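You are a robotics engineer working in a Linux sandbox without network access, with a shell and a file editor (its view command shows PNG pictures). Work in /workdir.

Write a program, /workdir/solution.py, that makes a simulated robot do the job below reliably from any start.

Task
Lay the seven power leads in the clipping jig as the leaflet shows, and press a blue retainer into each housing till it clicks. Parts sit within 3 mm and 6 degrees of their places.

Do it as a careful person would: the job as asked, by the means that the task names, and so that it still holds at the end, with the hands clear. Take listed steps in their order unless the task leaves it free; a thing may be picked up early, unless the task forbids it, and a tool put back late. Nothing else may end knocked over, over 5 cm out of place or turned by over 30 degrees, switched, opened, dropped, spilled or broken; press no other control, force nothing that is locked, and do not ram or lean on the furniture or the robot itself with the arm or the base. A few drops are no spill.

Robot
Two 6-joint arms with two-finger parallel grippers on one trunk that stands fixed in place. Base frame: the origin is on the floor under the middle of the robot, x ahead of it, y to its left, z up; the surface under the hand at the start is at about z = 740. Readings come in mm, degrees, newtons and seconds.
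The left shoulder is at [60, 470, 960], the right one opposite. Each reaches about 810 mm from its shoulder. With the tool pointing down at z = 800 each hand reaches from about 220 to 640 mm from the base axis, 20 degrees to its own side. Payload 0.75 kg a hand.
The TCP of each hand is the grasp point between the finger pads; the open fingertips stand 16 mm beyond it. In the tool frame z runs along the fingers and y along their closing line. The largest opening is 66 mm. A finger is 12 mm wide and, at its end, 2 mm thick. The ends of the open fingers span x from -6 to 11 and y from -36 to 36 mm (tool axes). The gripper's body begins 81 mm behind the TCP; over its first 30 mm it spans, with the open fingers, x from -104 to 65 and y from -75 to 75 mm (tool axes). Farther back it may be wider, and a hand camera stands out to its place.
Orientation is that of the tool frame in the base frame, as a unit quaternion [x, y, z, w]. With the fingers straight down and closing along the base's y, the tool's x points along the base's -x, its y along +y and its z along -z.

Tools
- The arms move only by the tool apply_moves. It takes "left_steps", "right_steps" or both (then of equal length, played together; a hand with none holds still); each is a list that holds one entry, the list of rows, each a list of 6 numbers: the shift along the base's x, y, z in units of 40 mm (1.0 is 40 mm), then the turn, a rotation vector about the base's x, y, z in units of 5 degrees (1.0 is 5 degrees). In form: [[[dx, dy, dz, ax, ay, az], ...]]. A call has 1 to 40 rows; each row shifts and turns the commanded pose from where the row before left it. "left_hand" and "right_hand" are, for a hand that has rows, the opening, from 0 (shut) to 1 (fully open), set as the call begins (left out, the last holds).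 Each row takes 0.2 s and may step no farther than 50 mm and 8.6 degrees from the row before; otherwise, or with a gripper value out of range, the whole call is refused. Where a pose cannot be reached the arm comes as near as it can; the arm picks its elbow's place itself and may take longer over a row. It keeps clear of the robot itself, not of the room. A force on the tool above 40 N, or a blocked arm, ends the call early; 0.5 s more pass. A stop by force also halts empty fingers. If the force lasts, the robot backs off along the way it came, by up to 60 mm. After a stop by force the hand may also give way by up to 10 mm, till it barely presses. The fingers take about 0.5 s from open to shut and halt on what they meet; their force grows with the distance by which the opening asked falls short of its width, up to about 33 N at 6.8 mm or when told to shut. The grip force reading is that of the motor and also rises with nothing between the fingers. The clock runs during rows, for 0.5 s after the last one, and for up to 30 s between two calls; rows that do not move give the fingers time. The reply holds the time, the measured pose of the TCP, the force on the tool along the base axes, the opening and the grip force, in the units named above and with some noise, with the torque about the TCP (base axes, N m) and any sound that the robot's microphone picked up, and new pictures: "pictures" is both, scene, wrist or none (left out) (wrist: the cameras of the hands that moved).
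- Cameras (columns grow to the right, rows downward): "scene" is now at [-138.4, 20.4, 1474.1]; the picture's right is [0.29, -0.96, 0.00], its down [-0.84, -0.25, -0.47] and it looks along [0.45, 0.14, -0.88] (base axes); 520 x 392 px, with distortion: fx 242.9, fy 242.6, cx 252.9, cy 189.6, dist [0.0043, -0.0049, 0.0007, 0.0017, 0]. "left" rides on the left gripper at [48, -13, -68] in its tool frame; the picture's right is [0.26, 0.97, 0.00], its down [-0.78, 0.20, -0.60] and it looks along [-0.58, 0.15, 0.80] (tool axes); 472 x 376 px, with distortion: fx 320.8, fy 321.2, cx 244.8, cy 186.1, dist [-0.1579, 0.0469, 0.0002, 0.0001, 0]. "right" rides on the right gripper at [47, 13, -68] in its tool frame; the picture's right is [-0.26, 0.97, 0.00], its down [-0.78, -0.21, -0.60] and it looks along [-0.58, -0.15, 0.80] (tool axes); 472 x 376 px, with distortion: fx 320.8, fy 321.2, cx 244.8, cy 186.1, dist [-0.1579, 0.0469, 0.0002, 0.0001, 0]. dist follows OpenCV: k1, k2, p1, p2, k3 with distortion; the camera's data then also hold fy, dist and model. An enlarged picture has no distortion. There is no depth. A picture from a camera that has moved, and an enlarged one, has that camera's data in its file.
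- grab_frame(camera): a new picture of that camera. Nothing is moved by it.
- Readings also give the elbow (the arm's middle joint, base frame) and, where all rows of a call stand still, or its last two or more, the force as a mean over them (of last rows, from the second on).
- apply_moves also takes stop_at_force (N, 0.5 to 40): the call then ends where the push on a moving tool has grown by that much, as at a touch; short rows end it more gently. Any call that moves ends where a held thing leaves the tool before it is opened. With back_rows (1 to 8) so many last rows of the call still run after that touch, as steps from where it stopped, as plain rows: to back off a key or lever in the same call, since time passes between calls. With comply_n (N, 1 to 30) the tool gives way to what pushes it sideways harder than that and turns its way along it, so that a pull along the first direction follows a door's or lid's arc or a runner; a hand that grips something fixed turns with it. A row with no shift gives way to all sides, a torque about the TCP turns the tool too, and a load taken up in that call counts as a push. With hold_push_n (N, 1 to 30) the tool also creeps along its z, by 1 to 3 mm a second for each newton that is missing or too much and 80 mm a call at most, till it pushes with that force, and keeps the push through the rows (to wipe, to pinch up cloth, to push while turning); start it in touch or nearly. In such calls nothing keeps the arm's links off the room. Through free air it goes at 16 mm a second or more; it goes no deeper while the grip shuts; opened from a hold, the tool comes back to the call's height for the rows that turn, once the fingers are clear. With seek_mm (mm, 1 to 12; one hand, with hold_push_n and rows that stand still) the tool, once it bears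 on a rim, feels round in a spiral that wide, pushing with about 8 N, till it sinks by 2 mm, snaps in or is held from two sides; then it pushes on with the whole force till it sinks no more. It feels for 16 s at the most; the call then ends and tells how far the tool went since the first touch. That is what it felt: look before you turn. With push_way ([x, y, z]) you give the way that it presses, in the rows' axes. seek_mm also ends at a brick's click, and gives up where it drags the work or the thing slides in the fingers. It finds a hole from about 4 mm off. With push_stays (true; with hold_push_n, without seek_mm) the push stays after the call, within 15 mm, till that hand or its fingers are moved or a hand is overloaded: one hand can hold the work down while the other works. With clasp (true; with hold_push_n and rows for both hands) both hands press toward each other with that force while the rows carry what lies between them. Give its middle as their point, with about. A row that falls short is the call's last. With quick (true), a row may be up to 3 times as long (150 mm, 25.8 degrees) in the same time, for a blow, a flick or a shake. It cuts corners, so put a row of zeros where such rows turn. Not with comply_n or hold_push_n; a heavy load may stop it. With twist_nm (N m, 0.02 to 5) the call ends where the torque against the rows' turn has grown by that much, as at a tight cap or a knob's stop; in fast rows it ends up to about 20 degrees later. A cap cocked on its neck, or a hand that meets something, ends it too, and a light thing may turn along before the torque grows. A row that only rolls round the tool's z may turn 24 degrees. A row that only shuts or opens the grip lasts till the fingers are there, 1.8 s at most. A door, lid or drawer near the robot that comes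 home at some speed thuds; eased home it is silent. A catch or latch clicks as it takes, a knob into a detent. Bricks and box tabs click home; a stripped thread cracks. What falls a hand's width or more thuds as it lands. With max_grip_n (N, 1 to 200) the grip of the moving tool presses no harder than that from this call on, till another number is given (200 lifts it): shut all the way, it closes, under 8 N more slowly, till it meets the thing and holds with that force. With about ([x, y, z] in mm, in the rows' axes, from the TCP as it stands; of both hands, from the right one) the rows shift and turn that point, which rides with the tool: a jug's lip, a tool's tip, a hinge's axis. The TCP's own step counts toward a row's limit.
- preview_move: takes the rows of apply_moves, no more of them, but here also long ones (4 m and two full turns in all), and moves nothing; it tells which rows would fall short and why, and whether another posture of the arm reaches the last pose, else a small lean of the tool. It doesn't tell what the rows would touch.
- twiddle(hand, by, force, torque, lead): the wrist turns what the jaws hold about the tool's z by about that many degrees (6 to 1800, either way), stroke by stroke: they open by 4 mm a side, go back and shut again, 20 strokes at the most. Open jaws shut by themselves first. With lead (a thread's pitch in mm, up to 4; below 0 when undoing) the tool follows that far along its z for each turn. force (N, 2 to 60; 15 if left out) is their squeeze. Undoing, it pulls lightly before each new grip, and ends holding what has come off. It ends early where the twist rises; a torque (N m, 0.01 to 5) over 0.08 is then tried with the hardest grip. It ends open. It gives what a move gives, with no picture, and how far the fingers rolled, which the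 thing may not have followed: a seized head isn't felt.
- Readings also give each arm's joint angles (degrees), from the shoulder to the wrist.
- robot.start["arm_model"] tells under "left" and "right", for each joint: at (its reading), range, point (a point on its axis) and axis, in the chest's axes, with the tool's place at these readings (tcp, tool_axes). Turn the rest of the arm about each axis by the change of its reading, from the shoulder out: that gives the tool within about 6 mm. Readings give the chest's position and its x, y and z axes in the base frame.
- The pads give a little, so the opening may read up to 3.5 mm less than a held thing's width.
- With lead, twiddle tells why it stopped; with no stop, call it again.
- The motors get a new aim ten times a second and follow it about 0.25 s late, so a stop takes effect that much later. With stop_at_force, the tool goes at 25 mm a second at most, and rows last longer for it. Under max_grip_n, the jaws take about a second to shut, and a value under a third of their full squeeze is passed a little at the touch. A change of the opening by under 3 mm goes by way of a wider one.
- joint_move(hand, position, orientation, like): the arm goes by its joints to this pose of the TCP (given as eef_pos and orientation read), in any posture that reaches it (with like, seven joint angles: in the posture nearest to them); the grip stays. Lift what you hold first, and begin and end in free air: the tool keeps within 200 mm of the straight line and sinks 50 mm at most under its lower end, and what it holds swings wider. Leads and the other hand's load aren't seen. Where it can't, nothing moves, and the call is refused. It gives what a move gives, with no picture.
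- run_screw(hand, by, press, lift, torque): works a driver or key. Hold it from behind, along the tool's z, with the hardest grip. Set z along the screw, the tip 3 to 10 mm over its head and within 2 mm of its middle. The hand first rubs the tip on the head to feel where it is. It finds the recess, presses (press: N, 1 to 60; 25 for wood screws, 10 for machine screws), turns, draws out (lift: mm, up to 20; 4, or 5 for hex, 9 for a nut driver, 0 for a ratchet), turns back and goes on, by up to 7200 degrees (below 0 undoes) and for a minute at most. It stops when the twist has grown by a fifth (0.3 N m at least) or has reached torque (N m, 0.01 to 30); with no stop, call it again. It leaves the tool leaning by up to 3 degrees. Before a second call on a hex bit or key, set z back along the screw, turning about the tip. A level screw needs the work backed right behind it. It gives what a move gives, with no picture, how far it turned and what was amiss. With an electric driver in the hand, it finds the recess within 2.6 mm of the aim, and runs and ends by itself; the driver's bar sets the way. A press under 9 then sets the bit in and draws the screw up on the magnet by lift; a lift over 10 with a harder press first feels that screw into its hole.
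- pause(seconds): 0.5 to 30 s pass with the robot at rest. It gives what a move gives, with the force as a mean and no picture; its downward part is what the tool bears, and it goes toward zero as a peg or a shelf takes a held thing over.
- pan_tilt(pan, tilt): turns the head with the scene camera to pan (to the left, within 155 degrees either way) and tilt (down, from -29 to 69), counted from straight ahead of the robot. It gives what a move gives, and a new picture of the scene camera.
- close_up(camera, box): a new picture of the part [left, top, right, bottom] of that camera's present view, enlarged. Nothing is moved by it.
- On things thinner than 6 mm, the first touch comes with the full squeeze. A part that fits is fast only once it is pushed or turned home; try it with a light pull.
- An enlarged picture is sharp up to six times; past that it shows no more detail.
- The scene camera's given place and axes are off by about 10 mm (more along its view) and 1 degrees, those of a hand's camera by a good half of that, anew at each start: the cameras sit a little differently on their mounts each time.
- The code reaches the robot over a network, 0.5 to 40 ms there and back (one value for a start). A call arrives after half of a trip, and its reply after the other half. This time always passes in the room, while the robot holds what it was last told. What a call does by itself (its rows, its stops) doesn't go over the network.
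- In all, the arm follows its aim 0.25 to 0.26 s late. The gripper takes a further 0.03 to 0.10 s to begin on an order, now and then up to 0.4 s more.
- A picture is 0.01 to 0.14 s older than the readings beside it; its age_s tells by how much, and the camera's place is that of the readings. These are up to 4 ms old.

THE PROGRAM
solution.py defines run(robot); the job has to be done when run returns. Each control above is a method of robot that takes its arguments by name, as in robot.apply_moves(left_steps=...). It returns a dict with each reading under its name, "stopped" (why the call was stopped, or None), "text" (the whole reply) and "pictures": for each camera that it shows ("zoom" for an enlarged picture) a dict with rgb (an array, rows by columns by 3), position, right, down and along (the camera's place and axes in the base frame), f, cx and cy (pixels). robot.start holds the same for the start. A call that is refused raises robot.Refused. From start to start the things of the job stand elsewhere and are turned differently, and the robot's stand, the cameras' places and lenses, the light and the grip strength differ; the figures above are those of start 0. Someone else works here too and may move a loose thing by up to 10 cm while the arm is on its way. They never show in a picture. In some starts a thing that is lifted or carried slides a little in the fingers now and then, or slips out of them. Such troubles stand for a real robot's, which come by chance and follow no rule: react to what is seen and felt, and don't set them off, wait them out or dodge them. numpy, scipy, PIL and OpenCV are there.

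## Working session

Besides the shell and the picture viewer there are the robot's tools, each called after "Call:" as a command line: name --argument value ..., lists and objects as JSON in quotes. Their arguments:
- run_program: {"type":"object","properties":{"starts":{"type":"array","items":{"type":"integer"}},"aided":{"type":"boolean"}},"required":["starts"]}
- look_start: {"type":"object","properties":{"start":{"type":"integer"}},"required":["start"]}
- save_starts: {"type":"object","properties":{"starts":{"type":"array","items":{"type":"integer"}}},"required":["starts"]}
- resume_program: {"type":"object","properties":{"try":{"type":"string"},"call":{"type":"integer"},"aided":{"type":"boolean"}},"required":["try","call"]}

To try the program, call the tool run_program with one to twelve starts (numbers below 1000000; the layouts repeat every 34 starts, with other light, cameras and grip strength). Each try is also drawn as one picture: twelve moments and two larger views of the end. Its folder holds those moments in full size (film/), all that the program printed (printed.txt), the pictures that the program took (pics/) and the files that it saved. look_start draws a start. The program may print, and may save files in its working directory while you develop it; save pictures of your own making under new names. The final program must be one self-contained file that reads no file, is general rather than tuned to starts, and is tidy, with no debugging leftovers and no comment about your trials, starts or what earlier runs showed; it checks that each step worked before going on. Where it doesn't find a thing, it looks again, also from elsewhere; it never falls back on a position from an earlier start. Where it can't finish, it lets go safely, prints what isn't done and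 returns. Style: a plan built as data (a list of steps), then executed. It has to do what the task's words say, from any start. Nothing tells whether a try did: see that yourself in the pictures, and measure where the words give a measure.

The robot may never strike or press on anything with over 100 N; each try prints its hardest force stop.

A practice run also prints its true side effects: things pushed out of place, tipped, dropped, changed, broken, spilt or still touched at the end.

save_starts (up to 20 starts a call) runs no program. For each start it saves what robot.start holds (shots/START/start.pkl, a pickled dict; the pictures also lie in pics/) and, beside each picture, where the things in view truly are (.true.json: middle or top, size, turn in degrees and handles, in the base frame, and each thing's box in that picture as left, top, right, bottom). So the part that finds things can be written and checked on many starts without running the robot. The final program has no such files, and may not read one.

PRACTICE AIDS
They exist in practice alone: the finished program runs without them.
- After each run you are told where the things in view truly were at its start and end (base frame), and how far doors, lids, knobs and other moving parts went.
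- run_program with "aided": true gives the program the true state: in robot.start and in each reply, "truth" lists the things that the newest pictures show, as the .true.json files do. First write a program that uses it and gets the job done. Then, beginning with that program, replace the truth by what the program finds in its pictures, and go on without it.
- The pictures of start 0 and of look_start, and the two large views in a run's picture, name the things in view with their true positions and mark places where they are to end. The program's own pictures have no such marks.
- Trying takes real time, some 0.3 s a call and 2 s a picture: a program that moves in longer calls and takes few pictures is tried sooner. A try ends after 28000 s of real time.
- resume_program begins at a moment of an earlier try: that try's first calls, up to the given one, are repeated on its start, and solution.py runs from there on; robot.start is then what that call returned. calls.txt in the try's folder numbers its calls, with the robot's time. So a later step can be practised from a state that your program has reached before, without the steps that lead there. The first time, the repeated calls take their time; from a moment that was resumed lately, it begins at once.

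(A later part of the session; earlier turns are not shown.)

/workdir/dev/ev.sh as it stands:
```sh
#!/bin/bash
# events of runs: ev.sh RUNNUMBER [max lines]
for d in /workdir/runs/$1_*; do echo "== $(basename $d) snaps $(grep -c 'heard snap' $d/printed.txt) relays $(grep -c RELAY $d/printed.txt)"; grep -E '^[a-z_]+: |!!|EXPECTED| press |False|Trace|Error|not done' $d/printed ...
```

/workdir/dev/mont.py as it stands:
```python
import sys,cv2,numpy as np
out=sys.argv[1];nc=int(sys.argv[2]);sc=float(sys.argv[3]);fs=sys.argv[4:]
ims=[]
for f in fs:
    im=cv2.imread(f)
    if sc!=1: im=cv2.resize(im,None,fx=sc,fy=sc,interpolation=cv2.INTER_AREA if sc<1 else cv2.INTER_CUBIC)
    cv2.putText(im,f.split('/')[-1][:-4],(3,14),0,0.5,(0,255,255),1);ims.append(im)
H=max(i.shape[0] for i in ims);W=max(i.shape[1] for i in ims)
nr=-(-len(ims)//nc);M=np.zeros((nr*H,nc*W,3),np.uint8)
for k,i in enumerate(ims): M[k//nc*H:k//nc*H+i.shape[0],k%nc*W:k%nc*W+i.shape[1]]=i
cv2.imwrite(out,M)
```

Call:
run_program --starts '[8,42,76,38,10,45]'

```text
start 8: the program ran to its end; ended at 640 s after 591 calls; force stops 0; side effects: none; picture: runs/025_start8/film.png
truly, at the start (base frame, mm): power lead middle [583.0, 232.0, 750.0], turned -94.0 degrees; power lead middle [697.0, 246.0, 750.0], turned -106.0 degrees; power lead middle [627.0, 325.0, 750.0], turned -96.0 degrees; power lead middle [634.0, -123.0, 750.0], turned -85.0 degrees; power lead middle [549.0, -217.0, 750.0], turned -86.0 degrees; power lead middle [716.0, -193.0, 750.0], turned -84.0 degrees; power lead middle [628.0, -245.0, 750.0], turned -91.0 degrees; power lead retainer middle [457.0, 179.0, 754.0], turned -92.0 degrees; power lead retainer middle [453.0, 140.0, 754.0], turned -97.0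 degrees; power lead retainer middle [449.0, 100.0, 754.0], turned -93.0 degrees; power lead retainer middle [445.0, 61.0, 754.0], turned -96.0 degrees; power lead retainer middle [441.0, 20.0, 754.0], turned -93.0 degrees; power lead retainer middle [437.0, -19.0, 754.0], turned -94.0 degrees; power lead retainer middle [433.0, -58.0, 754.0], turned -102.0 degrees; retainer rest middle [445.0, 61.0, 745.0], turned -96.0 degrees; pink test lead middle [448.0, 432.0, 743.0]
truly, at the end (base frame, mm): power lead middle [627.0, 125.0, 758.0], turned -90.0 degrees; power lead middle [627.0, 85.0, 758.0], turned -90.0 degrees; power lead middle [627.0, 165.0, 758.0], turned -90.0 degrees; power lead middle [626.0, 45.0, 758.0], turned -91.0 degrees; power lead middle [626.0, -35.0, 759.0], turned -89.0 degrees; power lead middle [626.0, 5.0, 759.0], turned -87.0 degrees; power lead middle [627.0, -75.0, 758.0], turned -90.0 degrees; power lead retainer middle [622.0, 165.0, 758.0], turned -90.0 degrees; power lead retainer middle [622.0, 125.0, 759.0], turned -90.0 degrees; power lead retainer middle [622.0, 85.0, 758.0], turned -90.0 degrees; power lead retainer middle [622.0, 45.0, 759.0], turned -91.0 degrees; power lead retainer middle [621.0, 5.0, 759.0], turned -87.0 degrees; power lead retainer middle [621.0, -35.0, 759.0], turned -89.0 degrees; power lead retainer middle [622.0, -75.0, 759.0], turned -90.0 degrees; orange test lead middle [448.0, 511.0, 743.0]; pink test lead middle [448.0, 432.0, 743.0]
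589
 635.2 clip 3 call 589
 637.6   mv r tip [ -65.8 -136.    79.6] err [ 0.9  0.3 -0.4] b [0. 0. 0.] F [ 4.  4. -5.] w 52.6
 639.9 left errors [-12.86  -1.61  -0.15  -0.02   0.01   0.27  -0.12   0.22  -0.51  -1.31   0.93   0.3   -0.02   0.03  -0.23   0.22   3.44   0.7    0.55  -0.06   0.06  -0.  ]
 639.9 right errors [-12.09  -8.26   0.84   0.03   0.07  -0.34  -0.4    0.01   0.32   1.14   1.32  -1.61  -0.1    0.02  -0.02   0.04   2.8    1.43  -1.2   -0.19   0.24  -0.1 ]
====================================================================================================================================================================================================================================================================================================================================================================================================================================================================================================================================================================================================================================================================================================================================================================================================================================================================================================================================================================================================================================================================================================================================================================================================================================================================================================================================================================================================================================================================================================================================================================================================================================================================================================================================================================================================================================================================================================================================================================================================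========================================================
 639.9 END [3, 3, 3, 3, 3, 3, 3] calls 591

start 42: the program ran to its end; ended at 611 s after 569 calls; force stops 0; side effects: none; picture: runs/025_start42/film.png
truly, at the start (base frame, mm): power lead middle [583.0, 232.0, 750.0], turned -94.0 degrees; power lead middle [697.0, 246.0, 750.0], turned -106.0 degrees; power lead middle [627.0, 325.0, 750.0], turned -96.0 degrees; power lead middle [634.0, -123.0, 750.0], turned -85.0 degrees; power lead middle [549.0, -217.0, 750.0], turned -86.0 degrees; power lead middle [716.0, -193.0, 750.0], turned -84.0 degrees; power lead middle [628.0, -245.0, 750.0], turned -91.0 degrees; power lead retainer middle [457.0, 179.0, 754.0], turned -92.0 degrees; power lead retainer middle [453.0, 140.0, 754.0], turned -97.0 degrees; power lead retainer middle [449.0, 100.0, 754.0], turned -93.0 degrees; power lead retainer middle [445.0, 61.0, 754.0], turned -96.0 degrees; power lead retainer middle [441.0, 20.0, 754.0], turned -93.0 degrees; power lead retainer middle [437.0, -19.0, 754.0], turned -94.0 degrees; power lead retainer middle [433.0, -58.0, 754.0], turned -102.0 degrees; retainer rest middle [445.0, 61.0, 745.0], turned -96.0 degrees; pink test lead middle [448.0, 432.0, 743.0]
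truly, at the end (base frame, mm): power lead middle [627.0, 125.0, 758.0], turned -90.0 degrees; power lead middle [627.0, 85.0, 758.0], turned -90.0 degrees; power lead middle [627.0, 165.0, 758.0], turned -90.0 degrees; power lead middle [626.0, 45.0, 759.0], turned -92.0 degrees; power lead middle [627.0, -75.0, 758.0], turned -89.0 degrees; power lead middle [626.0, 5.0, 759.0], turned -92.0 degrees; power lead middle [627.0, -35.0, 758.0], turned -88.0 degrees; power lead retainer middle [622.0, 125.0, 758.0], turned -90.0 degrees; power lead retainer middle [622.0, 85.0, 758.0], turned -90.0 degrees; power lead retainer middle [621.0, 45.0, 759.0], turned -92.0 degrees; power lead retainer middle [621.0, 5.0, 759.0], turned -92.0 degrees; power lead retainer middle [622.0, -35.0, 759.0], turned -88.0 degrees; power lead retainer middle [622.0, -75.0, 759.0], turned -89.0 degrees; orange test lead middle [448.0, 511.0, 743.0]; pink test lead middle [448.0, 432.0, 743.0]; green test lead middle [448.0, 590.0, 743.0]
567
 606.7 clip 3 call 567
 609.0   mv r tip [ -79.8 -137.2   79.4] err [ 0.3 -0.1 -0.6] b [0. 0. 0.] F [-0.  1. -5.] w 52.9
 611.3 left errors [-21.17   3.71  -0.49  -0.05   0.02   0.39   0.01   0.24  -0.33  -1.     1.01  -0.32  -0.14   0.21  -0.12  -0.03   3.48  -0.11  -0.12   0.1   -0.18  -0.  ]
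 611.3 right errors [-17.71  -3.49  -0.13   0.02   0.    -0.51  -0.13  -0.19   0.67   1.52   0.98  -2.26  -0.08   0.12  -0.28   0.06   1.76   0.15  -1.52  -0.61  -0.02  -0.18]
============================================================================================================================================================================================================================================================================================================================================================================================================================================================================================================================================================================================================================================================================================================================================================================================================================================================================================================================================================================================================================================================================================================================================================================================================================================================================================================================================================================================================================================================================================================================================================================================================================================================================================================================================================================================================================================================================================================================================================================================================================================================
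 611.3 END [3, 3, 3, 3, 3, 3, 3] calls 569

start 76: the program ran to its end; ended at 687 s after 621 calls; force stops 0; side effects: none; picture: runs/025_start76/film.png
truly, at the start (base frame, mm): power lead middle [583.0, 232.0, 750.0], turned -94.0 degrees; power lead middle [697.0, 246.0, 750.0], turned -106.0 degrees; power lead middle [627.0, 325.0, 750.0], turned -96.0 degrees; power lead middle [634.0, -122.0, 750.0], turned -85.0 degrees; power lead middle [549.0, -216.0, 750.0], turned -86.0 degrees; power lead middle [716.0, -193.0, 750.0], turned -84.0 degrees; power lead middle [628.0, -245.0, 750.0], turned -91.0 degrees; power lead retainer middle [457.0, 180.0, 754.0], turned -92.0 degrees; power lead retainer middle [453.0, 141.0, 754.0], turned -97.0 degrees; power lead retainer middle [449.0, 100.0, 754.0], turned -93.0 degrees; power lead retainer middle [445.0, 61.0, 754.0], turned -96.0 degrees; power lead retainer middle [441.0, 20.0, 754.0], turned -93.0 degrees; power lead retainer middle [437.0, -19.0, 754.0], turned -94.0 degrees; power lead retainer middle [433.0, -58.0, 754.0], turned -102.0 degrees; retainer rest middle [445.0, 61.0, 745.0], turned -96.0 degrees; pink test lead middle [448.0, 432.0, 743.0]
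truly, at the end (base frame, mm): power lead middle [627.0, 125.0, 758.0], turned -90.0 degrees; power lead middle [627.0, 85.0, 758.0], turned -90.0 degrees; power lead middle [627.0, 165.0, 758.0], turned -90.0 degrees; power lead middle [626.0, 5.0, 758.0], turned -93.0 degrees; power lead middle [626.0, -75.0, 758.0], turned -88.0 degrees; power lead middle [626.0, 45.0, 758.0], turned -90.0 degrees; power lead middle [627.0, -35.0, 758.0], turned -90.0 degrees; power lead retainer middle [622.0, 165.0, 759.0], turned -90.0 degrees; power lead retainer middle [622.0, 125.0, 758.0], turned -90.0 degrees; power lead retainer middle [622.0, 85.0, 759.0], turned -90.0 degrees; power lead retainer middle [621.0, 6.0, 759.0], turned -93.0 degrees; power lead retainer middle [622.0, 45.0, 759.0], turned -90.0 degrees; power lead retainer middle [622.0, -35.0, 759.0], turned -90.0 degrees; power lead retainer middle [621.0, -75.0, 759.0], turned -88.0 degrees; orange test lead middle [448.0, 511.0, 743.0]; pink test lead middle [448.0, 432.0, 743.0]
ll 619
 682.7 clip 3 call 619
 685.1   mv r tip [ -69.3 -137.7   84.7] err [2.7 1.5 4.7] b [0. 0. 0.] F [14. 11. -4.] w 52.8
 687.4 left errors [ 17.23 -12.09  -1.14  -0.02  -0.04   0.18   0.42  -0.15  -0.5   -1.6    0.91  -0.01  -0.04   0.2   -0.24   0.07   2.78  -0.89   4.58  -1.13  -0.18   0.06]
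 687.4 right errors [ 18.31 -12.67   1.06  -0.05  -0.     0.39  -0.97  -0.28   0.48   1.37   0.83  -1.91   0.09   0.1    0.09  -0.1    2.17   1.92   0.38   0.32  -0.18  -0.14]
============================================================================================================================================================================================================================================================================================================================================================================================================================================================================================================================================================================================================================================================================================================================================================================================================================================================================================================================================================================================================================================================================================================================================================================================================================================================================================================================================================================================================================================================================================================================================================================================================================================================================================================================================================================================================================================================================================================================================================================================================================================================
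 687.4 END [3, 3, 3, 3, 3, 3, 3] calls 621

start 38: the program ran to its end; ended at 630 s after 571 calls; force stops 0; side effects: none; picture: runs/025_start38/film.png
truly, at the start (base frame, mm): power lead middle [602.0, 354.0, 750.0], turned -71.0 degrees; power lead middle [492.0, 364.0, 750.0], turned -73.0 degrees; power lead middle [628.0, 455.0, 750.0], turned -101.0 degrees; power lead middle [521.0, -32.0, 750.0], turned -89.0 degrees; power lead middle [411.0, -93.0, 750.0], turned -108.0 degrees; power lead middle [647.0, -72.0, 750.0], turned -95.0 degrees; power lead middle [413.0, -163.0, 750.0], turned -69.0 degrees; power lead retainer middle [346.0, 221.0, 754.0], turned -96.0 degrees; power lead retainer middle [339.0, 182.0, 754.0], turned -101.0 degrees; power lead retainer middle [332.0, 142.0, 754.0], turned -97.0 degrees; power lead retainer middle [326.0, 103.0, 754.0], turned -100.0 degrees; power lead retainer middle [319.0, 63.0, 754.0], turned -97.0 degrees; power lead retainer middle [312.0, 24.0, 754.0], turned -98.0 degrees; power lead retainer middle [305.0, -14.0, 754.0], turned -106.0 degrees; retainer rest middle [325.0, 103.0, 745.0], turned -100.0 degrees; pink lead small plug middle [401.0, 514.0, 746.0], turned -90.0 degrees
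truly, at the end (base frame, mm): power lead middle [527.0, 185.0, 758.0], turned -90.0 degrees; power lead middle [526.0, 225.0, 758.0], turned -92.0 degrees; power lead middle [527.0, 265.0, 758.0], turned -90.0 degrees; power lead middle [527.0, 145.0, 758.0], turned -90.0 degrees; power lead middle [527.0, 65.0, 758.0], turned -90.0 degrees; power lead middle [527.0, 105.0, 758.0], turned -90.0 degrees; power lead middle [527.0, 25.0, 758.0], turned -90.0 degrees; power lead retainer middle [522.0, 265.0, 759.0], turned -90.0 degrees; power lead retainer middle [522.0, 185.0, 758.0], turned -90.0 degrees; power lead retainer middle [522.0, 145.0, 758.0], turned -90.0 degrees; power lead retainer middle [522.0, 105.0, 759.0], turned -90.0 degrees; power lead retainer middle [522.0, 65.0, 758.0], turned -90.0 degrees; power lead retainer middle [522.0, 25.0, 759.0], turned -90.0 degrees; pink test lead middle [348.0, 532.0, 743.0]; pink lead small plug middle [401.0, 514.0, 746.0], turned -90.0 degrees; orange lead small plug middle [401.0, 593.0, 746.0], turned -90.0 degrees
5.5 clip 2 call 569
 625.5 clip 3 call 569
 628.0   mv l tip [ -66.  -104.5   80.5] err [ 0.8 -1.9  0.5] b [-0.1  0.6  0.3] F [ 4. -6. -4.] w 52.8
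 630.1 left errors [-17.1   10.83  -0.81  -0.03  -0.03   0.44   0.73  -0.06  -0.28  -1.4   -0.85   0.16   0.08  -0.18  -0.08  -0.02   4.58   0.88  -0.67   0.26  -0.23  -0.  ]
 630.1 right errors [-1.25  1.28 -0.49 -0.01 -0.07 -0.34 -0.38 -0.14  0.05  1.54  2.25 -0.14 -0.19 -0.02  0.23 -0.71  2.68  4.14  5.21  0.83 -0.53 -0.04]
============================================================================================================================================================================================================================================================================================================================================================================================================================================================================================================================================================================================================================================================================================================================================================================================================================================================================================================================================================================================================================================================================================================================================================================================================================================================================================================================================================================================================================================================================================================================================================================================================================================================================================================================================================================================================================================================================================================================================================================================================================================================
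 630.1 END [3, 3, 3, 3, 3, 3, 3] calls 571

start 10: the program ran to its end; ended at 602 s after 546 calls; force stops 0; side effects: none; picture: runs/025_start10/film.png
truly, at the start (base frame, mm): power lead middle [531.0, 235.0, 750.0], turned -81.0 degrees; power lead middle [630.0, 282.0, 750.0], turned -77.0 degrees; power lead middle [536.0, 349.0, 750.0], turned -100.0 degrees; power lead middle [606.0, -141.0, 750.0], turned -73.0 degrees; power lead middle [480.0, -210.0, 750.0], turned -65.0 degrees; power lead middle [634.0, -214.0, 750.0], turned -81.0 degrees; power lead middle [551.0, -276.0, 750.0], turned -89.0 degrees; power lead retainer middle [367.0, 208.0, 754.0], turned -85.0 degrees; power lead retainer middle [368.0, 169.0, 754.0], turned -89.0 degrees; power lead retainer middle [370.0, 128.0, 754.0], turned -85.0 degrees; power lead retainer middle [371.0, 89.0, 754.0], turned -88.0 degrees; power lead retainer middle [372.0, 49.0, 754.0], turned -85.0 degrees; power lead retainer middle [374.0, 9.0, 754.0], turned -86.0 degrees; power lead retainer middle [375.0, -30.0, 754.0], turned -94.0 degrees; retainer rest middle [370.0, 89.0, 745.0], turned -88.0 degrees; pink lead small plug middle [451.0, 414.0, 746.0], turned -90.0 degrees
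truly, at the end (base frame, mm): power lead middle [577.0, 85.0, 758.0], turned -90.0 degrees; power lead middle [577.0, 125.0, 758.0], turned -90.0 degrees; power lead middle [577.0, 165.0, 758.0], turned -91.0 degrees; power lead middle [577.0, 45.0, 758.0], turned -90.0 degrees; power lead middle [577.0, 5.0, 758.0], turned -90.0 degrees; power lead middle [576.0, -75.0, 758.0], turned -89.0 degrees; power lead middle [577.0, -35.0, 758.0], turned -90.0 degrees; power lead retainer middle [572.0, 125.0, 758.0], turned -90.0 degrees; power lead retainer middle [572.0, 85.0, 759.0], turned -90.0 degrees; power lead retainer middle [572.0, 45.0, 759.0], turned -90.0 degrees; power lead retainer middle [572.0, 5.0, 758.0], turned -90.0 degrees; power lead retainer middle [572.0, -35.0, 759.0], turned -90.0 degrees; power lead retainer middle [571.0, -75.0, 759.0], turned -89.0 degrees; orange test lead middle [398.0, 511.0, 743.0]; pink test lead middle [398.0, 432.0, 743.0]; orange lead small plug middle [451.0, 493.0, 746.0], turned -90.0 degrees
44
 597.2 clip 2 call 544
 597.2 clip 3 call 544
 599.7   mv r tip [ -79.1 -128.9   79.9] err [ 0.3 -0.2 -0.1] b [0. 0. 0.] F [ 1.  2. -5.] w 52.9
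 601.7 left errors [-6.51  8.1   0.07  0.01 -0.01  0.11  0.37 -0.01  0.17 -1.16 -0.9  -0.31 -0.07  0.13  0.13  0.35  3.28 -0.07 -0.51 -0.21  0.02 -0.03]
 601.7 right errors [-10.54   8.82  -0.33   0.01  -0.01  -0.22   0.59  -0.08   0.08  -2.06  -1.83  -2.61  -0.01  -0.01   0.05   0.14   2.08   0.8    1.41  -0.39  -0.43  -0.19]
============================================================================================================================================================================================================================================================================================================================================================================================================================================================================================================================================================================================================================================================================================================================================================================================================================================================================================================================================================================================================================================================================================================================================================================================================================================================================================================================================================================================================================================================================================================================================================================================================================================================================================================================================================================================================================================================================================================================================================================================================================================================
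 601.7 END [3, 3, 3, 3, 3, 3, 3] calls 546

start 45: the program ran to its end; ended at 667 s after 631 calls; force stops 0; side effects: none; picture: runs/025_start45/film.png
truly, at the start (base frame, mm): power lead middle [556.0, 361.0, 750.0], turned -98.0 degrees; power lead middle [428.0, 441.0, 750.0], turned -119.0 degrees; power lead middle [620.0, 426.0, 750.0], turned -77.0 degrees; power lead middle [505.0, 15.0, 750.0], turned -94.0 degrees; power lead middle [463.0, -69.0, 750.0], turned -77.0 degrees; power lead middle [582.0, -64.0, 750.0], turned -119.0 degrees; power lead middle [478.0, -116.0, 750.0], turned -86.0 degrees; power lead retainer middle [292.0, 353.0, 754.0], turned -74.0 degrees; power lead retainer middle [300.0, 314.0, 754.0], turned -78.0 degrees; power lead retainer middle [309.0, 275.0, 754.0], turned -74.0 degrees; power lead retainer middle [318.0, 236.0, 754.0], turned -77.0 degrees; power lead retainer middle [327.0, 197.0, 754.0], turned -74.0 degrees; power lead retainer middle [335.0, 158.0, 754.0], turned -75.0 degrees; power lead retainer middle [344.0, 120.0, 754.0], turned -83.0 degrees; pink lead small plug middle [401.0, 564.0, 746.0], turned -90.0 degrees; retainer rest middle [317.0, 236.0, 745.0], turned -77.0 degrees
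truly, at the end (base frame, mm): power lead middle [527.0, 235.0, 758.0], turned -90.0 degrees; power lead middle [527.0, 315.0, 758.0], turned -90.0 degrees; power lead middle [527.0, 275.0, 758.0], turned -90.0 degrees; power lead middle [527.0, 195.0, 758.0], turned -90.0 degrees; power lead middle [527.0, 75.0, 758.0], turned -90.0 degrees; power lead middle [526.0, 155.0, 759.0], turned -90.0 degrees; power lead middle [527.0, 115.0, 758.0], turned -90.0 degrees; power lead retainer middle [522.0, 235.0, 759.0], turned -90.0 degrees; power lead retainer middle [522.0, 195.0, 758.0], turned -90.0 degrees; power lead retainer middle [521.0, 155.0, 759.0], turned -90.0 degrees; power lead retainer middle [522.0, 115.0, 759.0], turned -90.0 degrees; power lead retainer middle [522.0, 75.0, 759.0], turned -90.0 degrees; pink test lead middle [348.0, 582.0, 743.0]; pink lead small plug middle [401.0, 564.0, 746.0], turned -90.0 degrees; pink lead large plug middle [450.0, 594.0, 747.0], turned -90.0 degrees; orange lead small plug middle [401.0, 643.0, 746.0], turned -90.0 degrees
.4 clip 1 call 629
 663.4 clip 2 call 629
 663.4 clip 3 call 629
 665.7   mv l tip [ -81.  -110.    79.7] err [ 0.4 -0.5 -0.3] b [-0.  -0.7 -0.3] F [ 1. -1. -5.] w 52.8
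 667.4 left errors [-6.93 -8.3  -0.    0.07 -0.05  0.11 -0.42  0.2   0.07  1.13  0.96 -3.57 -0.03  0.08 -0.01 -0.16  3.32  1.62 -0.59 -0.37 -0.22 -0.3 ]
 667.4 right errors [-5.81  1.04  0.63  0.02  0.07 -0.42 -0.23 -0.47  1.22 -0.95  3.14  1.77 -0.07  0.02 -0.01  0.08  1.13 -0.69 -0.99 -0.93  0.24  0.13]
============================================================================================================================================================================================================================================================================================================================================================================================================================================================================================================================================================================================================================================================================================================================================================================================================================================================================================================================================================================================================================================================================================================================================================================================================================================================================================================================================================================================================================================================================================================================================================================================================================================================================================================================================================================================================================================================================================================================================================================================================================================================
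 667.4 END [3, 3, 3, 3, 3, 3, 3] calls 631
```

```bash
cd /workdir/dev; ./ev.sh 025 20
```

```text
== 025_start10 snaps 7 relays 1
== 025_start38 snaps 7 relays 2
== 025_start42 snaps 7 relays 1
 409.3 press -1 call 361
== 025_start45 snaps 7 relays 5
calibrate: the right hand's camera does not show the jig
 187.7   !! right hand out of reach, approached as far as the arm can row 6 (row 6: joint 2 at its end (1 is at the shoulder); short by 6.0 mm and 4.0
lay: the right hand was stopped: right hand out of reach, approached as far as the arm can
 188.4   !! right hand out of reach, approached as far as the arm can row 1 (row 1: joint 2 at its end (1 is at the shoulder); short by 19.0 mm and 0.
lay: the lead is not where it was seen
== 025_start76 snaps 7 relays 2
 388.7    spotted [-220.59  -28.87    6.35   13.49   12.96   84.99] False
 400.7    spotted [-221.14   -7.02    7.38   -8.98   -2.87    0.02] False
 473.5    spotted [-209.45   -7.06   -1.24    0.06    0.32   84.88] False
== 025_start8 snaps 7 relays 1
clip: the retainer is not where it was seen
 434.9 press -1 call 380
```

View /workdir/runs/025_start76/film.png

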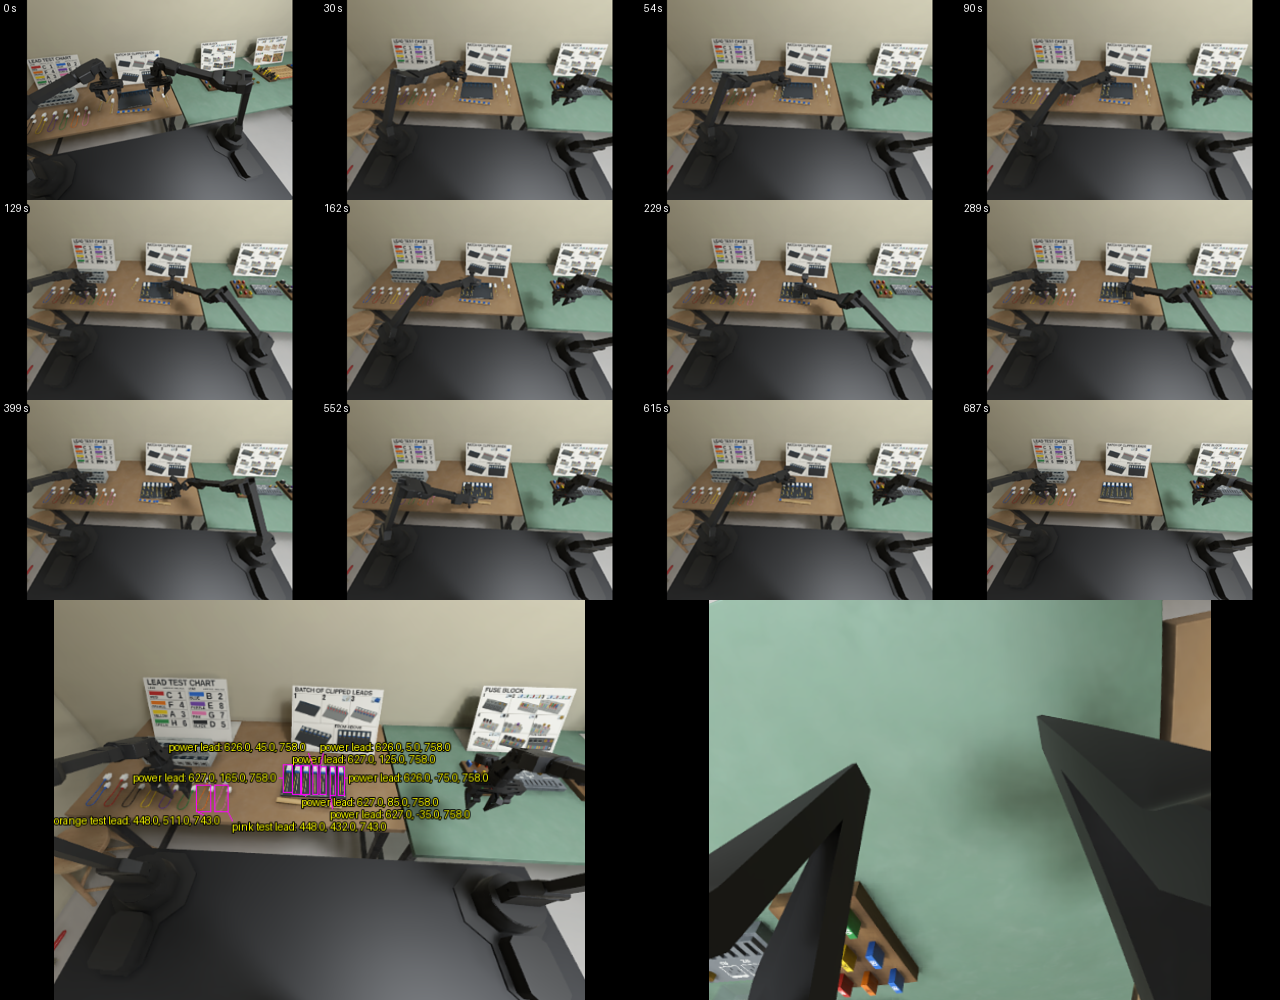

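```bash
cd /workdir/runs/025_start76; grep -nE 'sight|approach|spotted|measured|^ *[0-9.]+ (lay|clip|put_down|insert)' printed.txt | awk -F: '{t=$2+0} t<480' | cut -c1-210 | tail -62
```

```text
174: 186.9    measured [ -39.83 -292.13   -7.9    -0.25    0.24   -0.94]
192: 208.8 lay 0 call 180
193: 208.8 approach right lead [  57. -241.   -8.    0.    0.    6.] cost 95.3 grasp [  0. -50.   0.] skew 0 end [-85. -40.   1.   6.   0.   2.] RELAY stretch 563 575 call 180
196: 214.7    sight lead 0.59(52,-240,6)
201: 214.7    measured [  51.66 -239.23   -7.14    0.25   -0.16    6.7 ]
202: 214.7    spotted [  51.66 -239.23   -7.14    0.25   -0.16    6.7 ] True
206: 217.6    measured [  51.58 -239.27   -6.85    0.14   -0.2     6.38]
211: 229.0 put_down right [-85. -40.   1.   2.] call 192
216: 236.5 approach left lead [-85. -40.   0.   0.   0.   2.] cost 44.6 grasp [  0. -50.   0.] skew -8 end [-36.   0.   1.  -3.   0.  -1.]  stretch 573 580 call 198
219: 244.1    sight lead 0.72(-85,-41,2)
224: 244.1    measured [-84.14 -40.3    0.21   0.14   0.07   1.76]
225: 244.1    spotted [-84.14 -40.3    0.21   0.14   0.07   1.76] True
229: 247.0    measured [-84.29 -40.78   0.79   0.14   0.23   1.58]
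249: 268.8 lay -1 call 226
250: 268.8 approach right lead [ -27. -169.   -8.    0.    0.    4.] cost 81.3 grasp [  0. -45.   0.] skew 0 end [-36. -40.   9.  24.   1.   3.]  stretch 542 579 call 226
253: 277.3    sight lead 0.92(-28,-168,4)
258: 277.3    measured [ -29.36 -167.9    -8.22    0.21   -0.16    4.83]
259: 277.3    spotted [ -29.36 -167.9    -8.22    0.21   -0.16    4.83] True
263: 280.2    measured [ -29.48 -167.96   -7.67    0.21    0.03    4.75]
281: 301.1 lay 3 call 252
282: 301.1 lay 2 call 252
283: 301.1 lay -3 call 252
284: 301.1 lay 1 call 252
285: 301.1 lay -2 call 252
286: 301.1 lay 0 call 252
287: 301.1 lay -1 call 252
288: 301.1 clip -3 call 252
289: 301.1 insert -3 call 252
290: 301.1 approach right retainer [-228. -101.    2.    0.    0.  -11.] cost 4.0 grasp [  0. -40.   0.] skew 0 end [ -36. -120.    6.    0.    0.    0.]  stretch 493 571 call 252
293: 308.4    sight retainer 0.88(-221,-64,-4) 0.84(-225,-102,-15)
298: 308.4    measured [-222.46 -102.67    0.23   -0.11    0.12  -11.84]
299: 308.4    spotted [-222.46 -102.67    0.23   -0.11    0.12  -11.84] True
303: 311.2    measured [-223.54 -102.43    0.62   -0.07    0.66  -12.14]
338: 339.7 clip -2 call 291
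339: 339.7 insert -2 call 291
340: 339.7 approach right retainer [-224.  -63.    2.    0.    0.   -4.] cost 23.6 grasp [  0. -50.   0.] skew 0 end [-36. -81.   6.   3.   0.   4.]  stretch 506 570 call 291
343: 347.7    sight retainer 0.89(-218,-64,-4) 0.69(-211,-8,-9)
348: 347.7    measured [-219.26  -63.9     1.56   -0.1     0.22   -4.14]
349: 347.7    spotted [-219.26  -63.9     1.56   -0.1     0.22   -4.14] True
353: 350.4    measured [-219.12  -63.74    1.62   -0.03    0.13   -3.99]
387: 378.3 clip -1 call 329
388: 378.3 insert -1 call 329
389: 378.3 approach left retainer [-220.  -24.    2.    0.    0.   -4.] cost 55.3 grasp [  0. -50.   0.] skew 0 end [-36. -39.   7.  -8.   0.  -6.]  stretch 485 581 call 329
392: 388.7    sight retainer 0.77(-218,15,-2) 0.72(-217,-6,-19)
401: 388.7    measured [-220.59  -28.87    6.35   13.49   12.96   84.99]
402: 388.7    spotted [-220.59  -28.87    6.35   13.49   12.96   84.99] False
403: 388.7 approach right retainer [-221.  -29.    6.   13.   13.   85.] cost 66.9 grasp [  0. -50.   0.] skew 0 end [-41. -42.   7.   8.   1.  12.]  stretch 518 573 call 335
406: 400.7    sight retainer 0.81(-220,-6,0)
411: 400.7    measured [-221.14   -7.02    7.38   -8.98   -2.87    0.02]
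412: 400.7    spotted [-221.14   -7.02    7.38   -8.98   -2.87    0.02] False
413: 400.7 approach left retainer [-221.   -7.    7.   -9.   -3.    0.] cost 55.3 grasp [  0. -50.   0.] skew 0 end [-36. -39.   7.  -8.   0.  -6.]  stretch 458 581 call 341
416: 411.4    sight retainer 0.75(-218,16,-4) 0.72(-217,-5,-17)
422: 411.4    measured [-212.62   17.91   -0.61    0.17    0.58   -5.21]
423: 411.4    spotted [-212.62   17.91   -0.61    0.17    0.58   -5.21] True
427: 414.6    measured [-213.22   16.59   -0.51   -0.08    0.78   -5.27]
494: 467.3 clip 0 call 411
495: 467.3 insert 0 call 411
496: 467.3 approach left retainer [-216.   17.    2.    0.    0.   -6.] cost 14.7 grasp [  0. -50.   0.] skew 0 end [-36.   0.   6.   0.   0.   0.]  stretch 446 578 call 411
499: 473.5    sight retainer 0.85(-215,54,-2) 0.79(-216,-4,0)
508: 473.5    measured [-209.45   -7.06   -1.24    0.06    0.32   84.88]
509: 473.5    spotted [-209.45   -7.06   -1.24    0.06    0.32   84.88] False
510: 473.5 approach left retainer [-209.   -7.   -1.    0.    0.   85.] cost 43.7 grasp [0. 4. 0.] skew 0 end [-79. 188.  -8.   0.   0.   0.] RELAY stretch 575 578 call 416
```

```bash
cd /workdir/runs/025_start76; sed -n '340,356p;389,400p' printed.txt | cut -c1-190; ls pics | awk -F_ '$1>=280 && $1<=340' | grep png | tr '\n' ' '
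```

```text
 339.7 approach right retainer [-224.  -63.    2.    0.    0.   -4.] cost 23.6 grasp [  0. -50.   0.] skew 0 end [-36. -81.   6.   3.   0.   4.]  stretch 506 570 call 291
 344.9   mv r tip [ -61.8 -123.5   81.2] err [0.1 1.2 1.2] b [ 0.6 -0.1 -1.1] F [ 2.  2. -6.] w 52.8
 347.7   mv r tip [-265.6  -60.1   37. ] err [-1.1 -0.4  1.1] b [0. 0. 0.] F [-2. -4.  3.] w 52.8
 347.7    sight retainer 0.89(-218,-64,-4) 0.69(-211,-8,-9)
 347.7    fit#129 call 295 ret sup 0.87/75 d [ 0.38  0.01 -1.   -0.76  0.42 -0.64] chi 0.5
 347.7    fit#130 call 295 ret sup 0.87/75 d [ 5.25 -1.46 -0.8  -0.65  0.72 -0.64] chi 1.0
 347.7    fit#131 call 296 ret sup 1.00/75 d [ 0.12  0.18  0.04  0.28 -0.51  0.97] chi 0.4
 347.7    fit#132 call 296 ret sup 0.99/75 d [-1.37  0.31  0.51 -0.11  0.21 -0.47] chi 0.7
 347.7    measured [-219.26  -63.9     1.56   -0.1     0.22   -4.14]
 347.7    spotted [-219.26  -63.9     1.56   -0.1     0.22   -4.14] True
 350.4   mv r tip [-236.4  -62.6   15.4] err [ 0.7 -0.  -0.7] b [-0.6 -0.2  0.6] F [ -4. -10.   3.] w 29.8
 350.4    fit#133 call 298 ret sup 0.99/72 d [0.07 0.17 0.08 0.06 0.01 0.09] chi 0.2
 350.4    fit#134 call 298 ret sup 0.99/72 d [ 0.06 -0.   -0.01 -0.03  0.13  0.06] chi 0.3
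 350.4    measured [-219.12  -63.74    1.62   -0.03    0.13   -3.99]
 352.4   mv r tip [-225.   -63.4    7.6] err [ 0.5 -0.1  0.6] b [-0.2 -0.2  0.2] F [-3. -6.  3.] w 29.8
 355.6   mv r tip [-224.9  -64.2   33.5] err [ 0.1 -1.2 -0.6] b [ 0.  -0.3  0.5] F [ 2.  5. -4.] w 18.8 held [-219.   -64.6   27.5   -0.3    0.3   -4. ]
 355.6    fit#135 call 302 ret sup 0.98/44 d [-0.95 -0.18  0.53 -0.48  0.91  0.03] chi 0.7
 378.3 approach left retainer [-220.  -24.    2.    0.    0.   -4.] cost 55.3 grasp [  0. -50.   0.] skew 0 end [-36. -39.   7.  -8.   0.  -6.]  stretch 485 581 call 329
 383.0   mv r tip [-70.7 -88.6  75.5] err [-1.6 -1.2 -4.5] b [-0.  -0.9  0.4] F [ 4.  4. -5.] w 52.8
 388.7   mv l tip [-259.4  -20.6   37.7] err [1.2 0.4 1.8] b [0. 0. 0.] F [-2.  4.  3.] w 52.8
 388.7    sight retainer 0.77(-218,15,-2) 0.72(-217,-6,-19)
 388.7    fit#145 call 334 ret sup 0.60/43 d [-6.07 -4.6   5.59 -5.16 17.1   7.62] chi 3.4
 388.7    fit#146 call 334 ret sup 0.67/36 d [-4.31 -4.72  4.39 -0.44 17.53  2.15] chi 3.2
 388.7    fit#147 call 334 ret sup 0.63/108 d [ 6.42  0.08  1.94  1.4  -1.28  0.86] chi 1.3
 388.7    fit#148 call 334 ret sup 0.48/100 d [ 20.96   6.98  13.62   6.   -27.26  -0.92] chi 6.4
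 388.7    fit#149 call 334 ret sup 0.61/82 d [-7.5   9.07  6.45 16.17  5.78  6.31] chi 3.5
 388.7    fit#150 call 334 ret sup 0.80/50 d [-2.01  5.91  5.45 17.21  1.71  0.56] chi 3.1
 388.7    fit#151 call 335 ret sup 0.89/27 d [-1.03 -3.6  -0.06 -0.19 -1.57 -0.66] chi 1.4
 388.7    fit#152 call 335 ret sup 0.66/77 d [-0.23  0.58  0.59  0.04 -0.09  0.03] chi 0.5
285_right.png 286_zoom.png 291_right.png 292_zoom.png 294_zoom.png 299_zoom.png 301_right.png 302_zoom.png 306_right.png 307_zoom.png 327_right.png 328_zoom.png 332_right.png 333_zoom.png 335_zoom.png 339_zoom.png 
```

```bash
cd /workdir/runs/025_start76; python3 ../../dev/mont.py /tmp/m.png 3 0.6 fit115.jpg fit129.jpg fit150.jpg fit151.jpg $(printf 'fit%03d.jpg ' $(sed -n '407p;500p' printed.txt | grep -o 'fit#[0-9]*' | cut -c5-)); sed -n '294,296p' printed.txt; sed -n '207,216p;230,236p;264,270p' printed.txt | cut -c1-170
```

```text
 308.4    fit#113 call 256 ret sup 0.97/78 d [ 3.05 -0.37 -2.42 -1.69 -1.01  2.88] chi 0.9
 308.4    fit#114 call 256 ret sup 0.97/78 d [ 5.97 -0.95 -2.4  -1.45 -0.93 -0.97] chi 1.1
 308.4    fit#115 call 257 ret sup 0.99/78 d [-0.3   0.24  0.65  1.36 -0.97  0.43] chi 0.7
 219.6   mv r tip [  60.  -239.1    7.1] err [ 0.3 -0.7 -0.3] b [0.1 1.1 0.5] F [-8. -6.  5.] w 31.8
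 223.0   mv r tip [  58.7 -240.2   42.4] err [-1.8  0.3 -0. ] b [0.3 0.7 0.3] F [10.  6. -8.] w 20.8 held [  50.3 -240.4   28.4   -0.1   -0.3    6.3]
 223.0    fit#85 call 191 hou sup 0.93/88 d [ 0.25 -0.26  0.52 -0.32  0.   -0.15] chi 0.7
 229.0   mv r tip [-75.5 -41.9  40.9] err [ 1.3 -0.9 -0.4] b [-0.7  0.9  0.3] F [ -8. -10.   4.] w 20.8 held [-83.7 -41.1  27.6   5.6   0.    2.2]
 229.0 put_down right [-85. -40.   1.   2.] call 192
 230.6   mv r tip [-75.6 -40.   30.6] err [1.2 1.1 4.2] b [0.  0.5 0.1] F [-2. -3.  3.] w 20.8 held [-83.7 -39.   17.3   6.4  -0.2   2.3]
 230.6    fit#86 call 194 hou sup 0.87/86 d [ 0.26 -0.21 -0.02 -0.76  0.12 -0.33] chi 0.8
 232.6   mv r tip [-75.8 -39.6  16.3] err [1.3 1.6 2.4] b [0.7 1.1 1.7] F [-0. -0.  3.] w 20.8 held [-83.6 -38.5   2.9   6.5  -0.4   2.2]
 236.5   mv r tip [-107.   -46.3   39.3] err [-0.8 -1.2 -1.8] b [0.7 1.1 1.7] F [ 9. 11. -7.] w 33.8
 236.5 approach left lead [-85. -40.   0.   0.   0.   2.] cost 44.6 grasp [  0. -50.   0.] skew -8 end [-36.   0.   1.  -3.   0.  -1.]  stretch 573 580 call 198
 249.0   mv l tip [-77.1 -41.4  15.9] err [-1.1 -0.5  1. ] b [ 1.6 -0.4  1.4] F [-7.  9.  4.] w 31.8
 249.7   mv l tip [-76.3 -41.1  15.8] err [-0.2 -0.2  1.3] b [ 1.  -0.7  1.9] F [-2.  2.  3.] w 31.8
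 250.5   mv l tip [-76.  -41.3  16. ] err [ 0.  -0.5  1.6] b [ 0.8 -0.8  2.6] F [-2.  3.  4.] w 31.8
 251.2   mv l tip [-76.  -40.7  14.1] err [ 0.1  0.1 -0.4] b [ 0.8 -1.1  3.4] F [-5.  4.  3.] w 31.8
 254.5   mv l tip [-78.4 -37.8  36.2] err [-2.1  3.  -4.6] b [ 0.8 -1.1  3.2] F [ 10. -12.  -7.] w 20.8 held [-86.8 -36.8  23.    0.7   0.8  -6.5]
 254.5    fit#93 call 213 hou sup 0.88/76 d [ 2.07  0.41  0.63  0.92 -0.64 -0.9 ] chi 1.6
 257.4   mv l tip [-79.4   0.6  38.4] err [-0.7  0.1 -2.2] b [-0.4  0.6  1.6] F [  8. -11.  -7.] w 20.8 held [-85.7   0.2  25.7  -2.7  -0.1  -1. ]
 281.8   mv r tip [ -22.  -168.2    5.7] err [-0.4 -0.9 -0.6] b [-0.3 -0.3  0.4] F [-8. -7.  4.] w 31.8
 285.4   mv r tip [ -19.6 -167.2   40.5] err [ 1.1  0.9 -0.7] b [-0.5 -0.7  0.1] F [10.  9. -7.] w 20.8 held [ -27.1 -167.    27.1   -0.     0.2    4.5]
 285.4    fit#106 call 238 hou sup 0.89/91 d [-0.47 -0.08  0.49 -0.01 -0.03 -0.24] chi 0.4
 288.9   mv r tip [-75.8 -44.3  41.4] err [1.1 0.3 1.6] b [ 0.1 -0.2 -0.3] F [-6. -8.  4.] w 20.8 held [-83.9 -39.6  29.6  24.1   0.6   3. ]
 290.7   mv r tip [-39.2 -45.   39.9] err [-1.1 -0.3 -0.9] b [ 0.7 -0.   0.6] F [-10. -10.   3.] w 20.8 held [-47.3 -40.2  28.1  24.3   0.6   3. ]
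 290.7    fit#107 call 241 jig sup 0.92/286 d [ 1.81 -0.09  1.78  0.21 -0.23 -0.06] chi 1.2
 290.7    fit#108 call 242 hou sup 0.84/90 d [-0.26 -0.05  0.07  0.61  0.14 -0.02] chi 0.4
```

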